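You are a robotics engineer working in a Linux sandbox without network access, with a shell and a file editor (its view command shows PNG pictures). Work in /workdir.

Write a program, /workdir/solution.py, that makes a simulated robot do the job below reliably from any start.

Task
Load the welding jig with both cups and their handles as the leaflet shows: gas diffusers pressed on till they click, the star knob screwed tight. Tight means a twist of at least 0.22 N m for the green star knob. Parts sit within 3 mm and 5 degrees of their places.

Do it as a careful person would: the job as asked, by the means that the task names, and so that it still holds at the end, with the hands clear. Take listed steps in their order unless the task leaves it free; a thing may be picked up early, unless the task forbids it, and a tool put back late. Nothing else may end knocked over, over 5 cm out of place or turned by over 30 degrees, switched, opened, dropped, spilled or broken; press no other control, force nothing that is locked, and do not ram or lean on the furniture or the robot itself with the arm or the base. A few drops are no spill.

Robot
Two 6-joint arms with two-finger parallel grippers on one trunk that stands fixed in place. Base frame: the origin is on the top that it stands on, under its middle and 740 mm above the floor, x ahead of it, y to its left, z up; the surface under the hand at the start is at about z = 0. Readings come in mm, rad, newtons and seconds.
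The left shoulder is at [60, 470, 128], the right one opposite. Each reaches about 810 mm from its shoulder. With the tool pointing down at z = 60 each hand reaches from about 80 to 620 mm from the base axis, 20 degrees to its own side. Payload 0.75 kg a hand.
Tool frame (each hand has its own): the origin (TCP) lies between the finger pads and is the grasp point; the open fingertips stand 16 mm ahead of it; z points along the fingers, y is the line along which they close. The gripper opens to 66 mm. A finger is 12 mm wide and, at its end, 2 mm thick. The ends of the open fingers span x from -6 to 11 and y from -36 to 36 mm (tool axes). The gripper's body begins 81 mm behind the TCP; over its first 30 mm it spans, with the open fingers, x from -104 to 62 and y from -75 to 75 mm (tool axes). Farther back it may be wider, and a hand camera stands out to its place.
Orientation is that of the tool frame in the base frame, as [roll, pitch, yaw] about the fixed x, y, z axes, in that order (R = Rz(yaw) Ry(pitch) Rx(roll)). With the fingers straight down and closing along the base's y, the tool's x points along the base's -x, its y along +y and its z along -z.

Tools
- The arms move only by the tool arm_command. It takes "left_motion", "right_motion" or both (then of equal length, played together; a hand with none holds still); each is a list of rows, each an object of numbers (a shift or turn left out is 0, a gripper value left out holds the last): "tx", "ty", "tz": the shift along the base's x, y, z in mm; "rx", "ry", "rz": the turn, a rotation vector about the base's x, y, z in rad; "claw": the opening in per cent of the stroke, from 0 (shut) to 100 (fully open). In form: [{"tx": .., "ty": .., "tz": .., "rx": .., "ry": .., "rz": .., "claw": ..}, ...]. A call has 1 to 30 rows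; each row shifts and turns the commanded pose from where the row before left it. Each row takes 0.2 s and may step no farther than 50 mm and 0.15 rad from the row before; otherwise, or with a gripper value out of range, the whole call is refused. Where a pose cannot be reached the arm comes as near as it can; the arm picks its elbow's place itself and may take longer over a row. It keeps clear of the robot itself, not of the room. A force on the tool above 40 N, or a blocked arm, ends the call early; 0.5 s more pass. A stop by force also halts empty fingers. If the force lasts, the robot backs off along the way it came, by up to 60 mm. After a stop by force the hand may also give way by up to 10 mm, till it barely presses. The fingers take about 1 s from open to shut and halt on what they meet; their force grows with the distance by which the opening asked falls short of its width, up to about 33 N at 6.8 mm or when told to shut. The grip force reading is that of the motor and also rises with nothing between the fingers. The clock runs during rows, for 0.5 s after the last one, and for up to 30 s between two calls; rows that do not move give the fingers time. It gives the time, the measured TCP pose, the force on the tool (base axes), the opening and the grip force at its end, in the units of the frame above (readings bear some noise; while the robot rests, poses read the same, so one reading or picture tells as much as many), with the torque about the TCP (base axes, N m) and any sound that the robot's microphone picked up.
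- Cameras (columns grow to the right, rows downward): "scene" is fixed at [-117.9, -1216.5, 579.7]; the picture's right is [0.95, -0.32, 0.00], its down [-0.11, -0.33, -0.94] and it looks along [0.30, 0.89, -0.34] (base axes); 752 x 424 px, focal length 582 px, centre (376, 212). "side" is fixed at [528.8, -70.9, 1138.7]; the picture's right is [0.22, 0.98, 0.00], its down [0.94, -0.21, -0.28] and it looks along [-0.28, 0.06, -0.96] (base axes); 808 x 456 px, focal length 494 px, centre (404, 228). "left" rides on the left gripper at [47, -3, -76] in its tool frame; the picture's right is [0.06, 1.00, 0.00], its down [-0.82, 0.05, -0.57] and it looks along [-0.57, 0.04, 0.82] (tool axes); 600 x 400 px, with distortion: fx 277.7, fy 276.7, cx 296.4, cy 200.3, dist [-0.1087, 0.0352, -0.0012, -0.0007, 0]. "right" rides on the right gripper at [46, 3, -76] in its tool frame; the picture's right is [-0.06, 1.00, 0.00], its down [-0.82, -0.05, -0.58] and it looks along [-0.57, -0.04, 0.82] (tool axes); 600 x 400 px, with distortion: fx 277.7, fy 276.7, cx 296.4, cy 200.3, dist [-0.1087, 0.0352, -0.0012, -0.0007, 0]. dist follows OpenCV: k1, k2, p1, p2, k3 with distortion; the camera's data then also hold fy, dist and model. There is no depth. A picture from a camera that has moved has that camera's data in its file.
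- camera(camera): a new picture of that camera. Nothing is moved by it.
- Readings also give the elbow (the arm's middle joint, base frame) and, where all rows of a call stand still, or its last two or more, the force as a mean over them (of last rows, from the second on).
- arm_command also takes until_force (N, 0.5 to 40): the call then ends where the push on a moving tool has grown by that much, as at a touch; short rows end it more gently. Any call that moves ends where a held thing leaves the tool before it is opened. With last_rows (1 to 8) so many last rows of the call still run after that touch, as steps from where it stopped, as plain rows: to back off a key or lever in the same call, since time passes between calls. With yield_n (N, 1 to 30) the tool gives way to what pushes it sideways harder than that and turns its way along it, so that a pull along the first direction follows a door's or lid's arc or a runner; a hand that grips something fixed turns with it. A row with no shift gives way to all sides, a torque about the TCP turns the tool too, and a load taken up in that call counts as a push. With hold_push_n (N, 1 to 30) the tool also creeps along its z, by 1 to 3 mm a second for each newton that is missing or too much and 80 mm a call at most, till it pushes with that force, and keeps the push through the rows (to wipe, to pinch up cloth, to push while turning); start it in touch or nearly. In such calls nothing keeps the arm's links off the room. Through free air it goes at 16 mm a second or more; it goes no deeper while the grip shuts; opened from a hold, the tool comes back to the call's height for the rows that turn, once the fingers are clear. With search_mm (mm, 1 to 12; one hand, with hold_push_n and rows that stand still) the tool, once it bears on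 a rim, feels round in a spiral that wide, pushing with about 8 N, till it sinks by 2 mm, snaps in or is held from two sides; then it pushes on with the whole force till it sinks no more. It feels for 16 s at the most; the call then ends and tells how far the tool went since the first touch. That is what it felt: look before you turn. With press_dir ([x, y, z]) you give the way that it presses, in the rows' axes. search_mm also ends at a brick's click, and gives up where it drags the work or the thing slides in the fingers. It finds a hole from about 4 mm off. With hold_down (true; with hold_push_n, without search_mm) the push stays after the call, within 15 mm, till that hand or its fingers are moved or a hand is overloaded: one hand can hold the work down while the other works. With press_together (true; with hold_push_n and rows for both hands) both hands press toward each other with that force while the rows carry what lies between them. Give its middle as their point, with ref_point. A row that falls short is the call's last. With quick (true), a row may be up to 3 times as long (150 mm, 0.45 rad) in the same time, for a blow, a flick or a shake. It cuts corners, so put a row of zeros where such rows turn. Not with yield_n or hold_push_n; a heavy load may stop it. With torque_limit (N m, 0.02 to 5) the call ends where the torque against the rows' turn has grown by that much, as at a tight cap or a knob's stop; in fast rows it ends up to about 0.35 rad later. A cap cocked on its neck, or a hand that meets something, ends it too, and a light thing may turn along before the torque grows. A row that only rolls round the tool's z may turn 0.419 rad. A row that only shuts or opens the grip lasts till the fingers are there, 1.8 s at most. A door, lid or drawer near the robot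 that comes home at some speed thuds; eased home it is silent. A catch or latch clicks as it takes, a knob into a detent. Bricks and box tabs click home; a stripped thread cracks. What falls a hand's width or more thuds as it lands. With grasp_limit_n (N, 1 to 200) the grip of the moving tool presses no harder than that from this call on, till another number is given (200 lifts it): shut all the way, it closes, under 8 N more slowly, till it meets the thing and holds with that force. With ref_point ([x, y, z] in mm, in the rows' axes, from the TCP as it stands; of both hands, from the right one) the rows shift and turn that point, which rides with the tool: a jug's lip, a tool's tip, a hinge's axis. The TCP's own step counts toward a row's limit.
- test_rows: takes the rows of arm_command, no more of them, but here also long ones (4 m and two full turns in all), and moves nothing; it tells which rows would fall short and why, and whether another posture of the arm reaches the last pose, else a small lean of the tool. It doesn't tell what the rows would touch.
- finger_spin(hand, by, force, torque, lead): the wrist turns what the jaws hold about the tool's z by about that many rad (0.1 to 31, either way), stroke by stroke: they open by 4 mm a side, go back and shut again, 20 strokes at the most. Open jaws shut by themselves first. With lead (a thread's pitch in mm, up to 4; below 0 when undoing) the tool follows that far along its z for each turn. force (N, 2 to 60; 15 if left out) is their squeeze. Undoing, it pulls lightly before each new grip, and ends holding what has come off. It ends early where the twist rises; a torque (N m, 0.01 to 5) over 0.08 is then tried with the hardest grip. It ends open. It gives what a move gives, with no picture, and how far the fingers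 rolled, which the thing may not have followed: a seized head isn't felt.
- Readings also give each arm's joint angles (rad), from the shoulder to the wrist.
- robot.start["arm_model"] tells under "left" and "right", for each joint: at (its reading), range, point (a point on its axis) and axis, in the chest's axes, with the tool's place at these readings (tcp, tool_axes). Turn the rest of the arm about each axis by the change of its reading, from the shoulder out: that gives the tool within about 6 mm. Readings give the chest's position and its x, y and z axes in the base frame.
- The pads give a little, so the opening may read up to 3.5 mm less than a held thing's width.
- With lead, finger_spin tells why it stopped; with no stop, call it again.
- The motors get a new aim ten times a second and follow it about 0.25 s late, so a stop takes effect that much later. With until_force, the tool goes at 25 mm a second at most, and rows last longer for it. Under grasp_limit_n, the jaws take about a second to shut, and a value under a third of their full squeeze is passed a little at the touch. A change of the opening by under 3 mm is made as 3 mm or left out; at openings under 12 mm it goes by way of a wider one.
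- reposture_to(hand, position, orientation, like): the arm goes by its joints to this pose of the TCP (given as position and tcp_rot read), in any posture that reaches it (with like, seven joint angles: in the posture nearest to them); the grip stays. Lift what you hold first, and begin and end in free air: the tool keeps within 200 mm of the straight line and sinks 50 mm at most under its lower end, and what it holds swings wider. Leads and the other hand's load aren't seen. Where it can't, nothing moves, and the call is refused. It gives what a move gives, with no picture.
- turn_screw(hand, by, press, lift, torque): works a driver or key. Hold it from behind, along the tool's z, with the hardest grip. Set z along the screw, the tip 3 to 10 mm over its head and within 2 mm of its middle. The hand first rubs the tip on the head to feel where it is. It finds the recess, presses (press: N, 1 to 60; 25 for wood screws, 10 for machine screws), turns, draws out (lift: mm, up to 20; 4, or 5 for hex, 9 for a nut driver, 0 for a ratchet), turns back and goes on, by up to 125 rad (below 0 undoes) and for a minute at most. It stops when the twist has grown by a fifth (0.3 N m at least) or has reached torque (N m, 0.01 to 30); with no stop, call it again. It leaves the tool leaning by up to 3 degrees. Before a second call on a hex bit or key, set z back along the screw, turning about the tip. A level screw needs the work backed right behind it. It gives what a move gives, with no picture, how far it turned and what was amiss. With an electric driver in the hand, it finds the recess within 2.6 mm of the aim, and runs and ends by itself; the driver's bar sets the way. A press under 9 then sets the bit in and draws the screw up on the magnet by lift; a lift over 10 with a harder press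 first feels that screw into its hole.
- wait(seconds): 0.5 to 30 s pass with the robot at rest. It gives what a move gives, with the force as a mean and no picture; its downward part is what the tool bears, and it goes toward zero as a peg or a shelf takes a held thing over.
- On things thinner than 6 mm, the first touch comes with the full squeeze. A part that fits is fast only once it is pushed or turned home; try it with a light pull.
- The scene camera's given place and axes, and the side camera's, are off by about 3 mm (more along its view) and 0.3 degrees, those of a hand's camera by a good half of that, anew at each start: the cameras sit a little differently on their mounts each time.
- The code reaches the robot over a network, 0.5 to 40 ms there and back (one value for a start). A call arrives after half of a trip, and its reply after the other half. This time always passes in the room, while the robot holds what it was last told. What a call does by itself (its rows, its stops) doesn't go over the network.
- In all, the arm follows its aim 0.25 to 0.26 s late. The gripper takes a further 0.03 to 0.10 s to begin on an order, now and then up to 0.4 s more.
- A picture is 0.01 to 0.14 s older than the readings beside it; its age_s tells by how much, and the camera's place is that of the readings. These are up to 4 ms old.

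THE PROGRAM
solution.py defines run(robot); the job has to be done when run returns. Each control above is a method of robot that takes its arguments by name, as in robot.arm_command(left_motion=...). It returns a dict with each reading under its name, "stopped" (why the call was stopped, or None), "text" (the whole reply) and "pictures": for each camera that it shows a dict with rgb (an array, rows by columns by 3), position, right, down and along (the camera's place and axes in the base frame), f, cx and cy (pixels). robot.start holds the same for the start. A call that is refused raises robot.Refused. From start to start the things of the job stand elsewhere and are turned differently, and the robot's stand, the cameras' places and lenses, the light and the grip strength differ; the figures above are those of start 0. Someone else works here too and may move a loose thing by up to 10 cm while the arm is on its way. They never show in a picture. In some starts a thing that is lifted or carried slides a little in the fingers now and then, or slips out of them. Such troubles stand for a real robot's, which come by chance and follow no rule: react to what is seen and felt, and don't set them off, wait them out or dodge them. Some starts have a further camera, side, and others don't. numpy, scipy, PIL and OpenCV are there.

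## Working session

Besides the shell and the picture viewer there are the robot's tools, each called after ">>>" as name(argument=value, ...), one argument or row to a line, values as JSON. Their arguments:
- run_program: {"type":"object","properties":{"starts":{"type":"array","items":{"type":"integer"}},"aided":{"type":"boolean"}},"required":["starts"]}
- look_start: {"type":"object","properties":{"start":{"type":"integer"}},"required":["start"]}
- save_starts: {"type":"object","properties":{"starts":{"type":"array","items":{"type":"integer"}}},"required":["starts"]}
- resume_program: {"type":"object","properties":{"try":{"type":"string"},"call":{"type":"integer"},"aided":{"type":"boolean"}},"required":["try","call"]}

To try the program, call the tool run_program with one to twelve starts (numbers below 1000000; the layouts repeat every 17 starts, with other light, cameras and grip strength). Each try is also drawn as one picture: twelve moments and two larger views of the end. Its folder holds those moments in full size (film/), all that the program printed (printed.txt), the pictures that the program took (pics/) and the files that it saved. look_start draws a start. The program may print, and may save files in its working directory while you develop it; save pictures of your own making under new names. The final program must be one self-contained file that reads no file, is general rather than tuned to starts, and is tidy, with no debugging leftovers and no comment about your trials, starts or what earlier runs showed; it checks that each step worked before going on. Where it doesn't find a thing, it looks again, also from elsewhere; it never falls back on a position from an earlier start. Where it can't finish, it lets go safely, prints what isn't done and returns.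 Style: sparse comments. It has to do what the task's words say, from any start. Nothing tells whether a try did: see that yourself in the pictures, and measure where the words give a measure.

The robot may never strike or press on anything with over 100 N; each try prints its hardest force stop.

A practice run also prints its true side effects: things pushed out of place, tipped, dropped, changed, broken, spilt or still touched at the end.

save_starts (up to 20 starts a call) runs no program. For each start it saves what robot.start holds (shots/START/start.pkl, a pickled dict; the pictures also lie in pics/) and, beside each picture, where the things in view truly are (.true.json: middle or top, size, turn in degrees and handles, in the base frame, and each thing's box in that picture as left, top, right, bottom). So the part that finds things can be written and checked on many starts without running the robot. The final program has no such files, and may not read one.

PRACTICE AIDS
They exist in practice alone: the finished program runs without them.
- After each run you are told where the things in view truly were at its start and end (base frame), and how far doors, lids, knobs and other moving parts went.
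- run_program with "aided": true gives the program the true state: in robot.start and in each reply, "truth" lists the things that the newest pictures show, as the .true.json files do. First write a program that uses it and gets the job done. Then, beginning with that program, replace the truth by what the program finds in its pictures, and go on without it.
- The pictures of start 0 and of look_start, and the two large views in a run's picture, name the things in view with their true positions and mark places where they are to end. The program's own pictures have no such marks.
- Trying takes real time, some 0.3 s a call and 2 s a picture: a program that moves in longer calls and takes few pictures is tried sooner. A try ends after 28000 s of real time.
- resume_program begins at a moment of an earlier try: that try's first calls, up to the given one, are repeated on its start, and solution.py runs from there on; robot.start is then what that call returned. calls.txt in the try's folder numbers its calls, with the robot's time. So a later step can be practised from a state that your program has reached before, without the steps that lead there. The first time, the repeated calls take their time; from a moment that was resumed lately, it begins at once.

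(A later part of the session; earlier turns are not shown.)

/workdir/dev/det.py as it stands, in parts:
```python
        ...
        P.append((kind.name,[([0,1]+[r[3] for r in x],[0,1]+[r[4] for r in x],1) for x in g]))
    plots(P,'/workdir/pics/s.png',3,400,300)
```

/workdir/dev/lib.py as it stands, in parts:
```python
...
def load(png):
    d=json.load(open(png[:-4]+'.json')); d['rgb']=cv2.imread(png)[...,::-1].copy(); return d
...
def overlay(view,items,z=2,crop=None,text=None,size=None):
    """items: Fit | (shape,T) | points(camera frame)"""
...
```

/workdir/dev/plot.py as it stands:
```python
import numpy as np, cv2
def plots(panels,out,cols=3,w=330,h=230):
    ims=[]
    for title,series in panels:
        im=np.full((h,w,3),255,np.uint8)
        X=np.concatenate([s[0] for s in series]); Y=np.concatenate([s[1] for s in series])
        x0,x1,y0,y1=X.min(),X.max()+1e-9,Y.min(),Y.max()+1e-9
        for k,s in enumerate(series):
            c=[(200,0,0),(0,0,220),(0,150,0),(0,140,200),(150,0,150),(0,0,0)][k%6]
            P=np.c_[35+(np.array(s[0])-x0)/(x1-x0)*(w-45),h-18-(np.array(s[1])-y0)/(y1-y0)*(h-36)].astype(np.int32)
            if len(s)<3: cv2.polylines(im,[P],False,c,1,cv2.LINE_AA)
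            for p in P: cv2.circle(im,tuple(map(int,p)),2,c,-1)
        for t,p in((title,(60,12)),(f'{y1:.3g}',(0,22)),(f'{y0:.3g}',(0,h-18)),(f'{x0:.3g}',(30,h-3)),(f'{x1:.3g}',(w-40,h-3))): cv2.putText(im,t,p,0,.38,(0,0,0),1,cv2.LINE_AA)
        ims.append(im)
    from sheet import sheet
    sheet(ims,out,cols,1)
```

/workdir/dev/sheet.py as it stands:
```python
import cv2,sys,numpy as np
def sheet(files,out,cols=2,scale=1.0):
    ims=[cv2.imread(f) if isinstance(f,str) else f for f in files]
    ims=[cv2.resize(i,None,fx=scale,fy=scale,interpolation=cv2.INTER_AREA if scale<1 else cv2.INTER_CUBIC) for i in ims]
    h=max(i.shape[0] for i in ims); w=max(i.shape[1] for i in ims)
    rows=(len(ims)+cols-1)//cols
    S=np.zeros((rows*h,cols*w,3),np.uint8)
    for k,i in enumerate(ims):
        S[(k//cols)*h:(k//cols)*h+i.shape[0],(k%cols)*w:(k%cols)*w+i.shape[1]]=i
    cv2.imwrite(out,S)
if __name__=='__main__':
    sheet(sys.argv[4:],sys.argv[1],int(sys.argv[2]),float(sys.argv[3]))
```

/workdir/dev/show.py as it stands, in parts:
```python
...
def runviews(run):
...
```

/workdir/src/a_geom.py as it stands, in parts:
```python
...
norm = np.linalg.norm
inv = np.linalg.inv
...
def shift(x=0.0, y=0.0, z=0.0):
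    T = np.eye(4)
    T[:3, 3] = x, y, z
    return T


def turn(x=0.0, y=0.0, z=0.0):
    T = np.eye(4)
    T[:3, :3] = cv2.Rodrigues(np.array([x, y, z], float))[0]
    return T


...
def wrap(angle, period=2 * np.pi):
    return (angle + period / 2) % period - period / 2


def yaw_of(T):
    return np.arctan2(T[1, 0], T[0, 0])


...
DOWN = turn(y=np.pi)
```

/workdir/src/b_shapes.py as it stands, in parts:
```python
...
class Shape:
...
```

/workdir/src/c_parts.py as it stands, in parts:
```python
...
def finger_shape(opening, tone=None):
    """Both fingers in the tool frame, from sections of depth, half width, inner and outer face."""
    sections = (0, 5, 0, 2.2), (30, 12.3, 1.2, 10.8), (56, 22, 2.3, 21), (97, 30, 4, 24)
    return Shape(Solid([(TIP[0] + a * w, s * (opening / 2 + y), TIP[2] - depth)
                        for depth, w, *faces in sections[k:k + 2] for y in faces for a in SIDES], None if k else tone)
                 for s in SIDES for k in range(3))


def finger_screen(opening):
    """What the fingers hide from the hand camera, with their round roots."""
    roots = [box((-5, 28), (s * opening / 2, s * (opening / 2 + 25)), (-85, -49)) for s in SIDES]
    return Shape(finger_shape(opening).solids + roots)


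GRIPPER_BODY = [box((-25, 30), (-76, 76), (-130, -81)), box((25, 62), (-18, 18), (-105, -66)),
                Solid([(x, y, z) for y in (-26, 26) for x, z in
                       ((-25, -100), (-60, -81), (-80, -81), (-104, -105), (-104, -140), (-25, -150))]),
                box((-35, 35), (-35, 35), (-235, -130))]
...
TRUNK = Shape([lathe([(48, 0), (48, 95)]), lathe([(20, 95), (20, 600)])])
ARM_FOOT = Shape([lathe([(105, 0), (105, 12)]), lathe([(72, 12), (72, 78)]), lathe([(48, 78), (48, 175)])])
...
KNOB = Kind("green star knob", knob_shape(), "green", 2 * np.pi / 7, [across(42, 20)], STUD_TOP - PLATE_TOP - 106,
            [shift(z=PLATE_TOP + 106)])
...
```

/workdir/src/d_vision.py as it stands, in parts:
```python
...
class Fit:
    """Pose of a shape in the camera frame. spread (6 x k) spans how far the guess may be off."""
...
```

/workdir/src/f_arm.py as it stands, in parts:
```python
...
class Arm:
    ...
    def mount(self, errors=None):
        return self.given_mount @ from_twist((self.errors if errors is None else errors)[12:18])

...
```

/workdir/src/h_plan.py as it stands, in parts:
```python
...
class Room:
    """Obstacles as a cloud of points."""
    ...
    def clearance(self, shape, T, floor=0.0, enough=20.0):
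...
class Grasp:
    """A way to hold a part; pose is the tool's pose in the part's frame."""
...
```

```bash
cd /workdir/dev; export OMP_NUM_THREADS=1 OPENBLAS_NUM_THREADS=1; python3 - <<'E'
from lib import *
import re,collections
N=pickle.load(open('/workdir/runs/017_start2/notes.pkl','rb'))
print(collections.Counter(re.sub(r'[-\d.]+','#',a[1])[:260] for i,t,a,k in N).most_common(8))
room=Room([(TRUNK,np.eye(4)),(ARM_FOOT,shift(60,470))])
P=[]
for near in (0,1):
  R=[(room.clearance(finger_shape(66),a[0],enough=120),room.clearance(Shape(GRIPPER_BODY),a[0],enough=120),'short' in a[1] or 'meet' in a[1],norm(a[0][:2,3]-[[60,470],[0,0]][near]),norm((a[0]@shift(z=-120))[:2,3]-[[60,470],[0,0]][near])) for i,t,a,k in N if (a[0][1,3]<200)==near]
  R=np.array(R); P.append(('fing vs body',[(R[R[:,2]==b,0],R[R[:,2]==b,1],1) for b in(0,1)])); P.append(('r tcp vs r body',[(R[R[:,2]==b,3],R[R[:,2]==b,4],1) for b in(0,1)]))
plots(P,'/workdir/pics/s.png',2,450,330)
E
```

```text
[('every row is in reach', 289), ("left hand would fall short: row # (row #: the arm would meet the robot's body; short by # mm and # rad; no clear posture reaches the last pose from here)", 59), ("left hand would fall short: row # (row #: the arm would meet the robot's body; short by # mm and # rad; no clear posture reaches the last pose from here; it does with the tool turned by [#, #, #] rad about the base axes)", 49), ('left hand would fall short: row # (row #: joint # at its end (# is at the shoulder); short by # mm and # rad; another posture of the arm reaches the last pose)', 2)]
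```

View /workdir/pics/s.png

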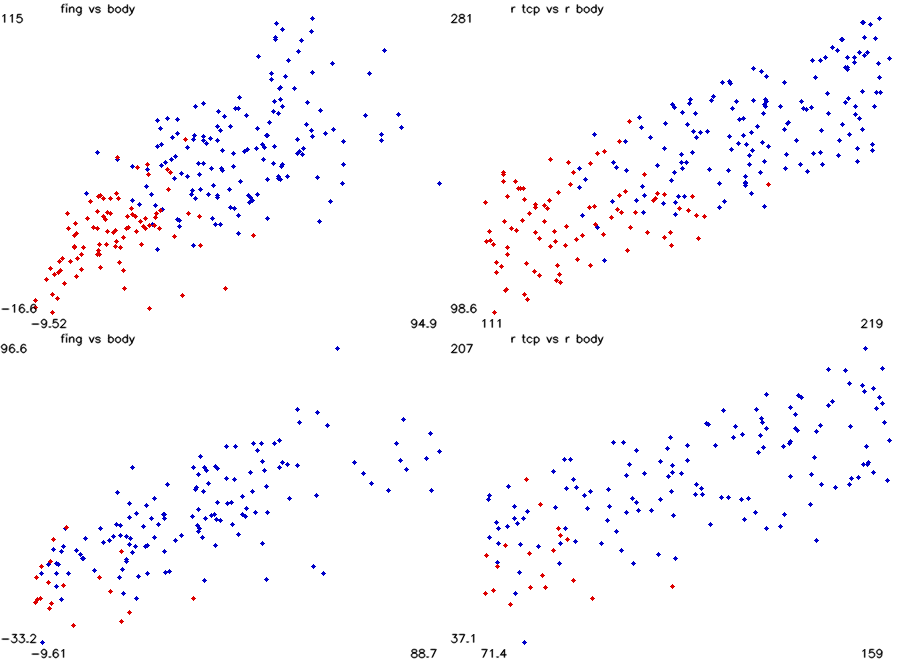

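```bash
cd /workdir/dev; export OMP_NUM_THREADS=1 OPENBLAS_NUM_THREADS=1; python3 - <<'E'
from show import *
idx,get,L,N=runviews('010_start9'); v0=get(447); ims=[]
idx2,get2,_,_=runviews('015_start9')
for v in (v0,get2(34),get2(110)):
    v.screens=[(finger_screen(38),inv(v0.mount))]; v.level=v0.level
    fs=[Fit(v,KNOB.shape,inv(v0.mount)@shift(1,0,28)@DOWN@turn(z=a),[3,3,3,.01,.01,.1]) for a in np.arange(0,.89,.15)]
    f=max(fs,key=lambda f:f.score); T=v0.mount@f.pose; print(f.support,T[:3,3],np.degrees(wrap(yaw_of(DOWN@T),KNOB.period)))
    ims.append(overlay(v,[f],crop=(190,70,400,260),size=400))
g=Grasp(KNOB.holds[0],0,0); print(np.degrees(wrap(yaw_of(DOWN@inv(g.pose)),KNOB.period)))
for run,ii in [('010_start9',[271,274,282,309,312,316]),('010_start3',[241,248,267,283,286,290])]:
    idx,get,L,N=runviews(run)
    for i in ii:
        i=min(idx,key=lambda j:abs(j-i)); ims.append(overlay(get(i),[],z=2/3,text=str(i)))
sheet(ims,'/workdir/pics/s.png',4)
E
```

```text
0.9650084431057723 [ 3.24  0.06 28.46] -0.33285314110412634
0.9586634832258633 [ 1.19 -0.03 27.09] -1.8193278460459916
0.8960180827525718 [ 0.96  0.1  25.93] 0.8170683106671286
-25.714285714285715
```

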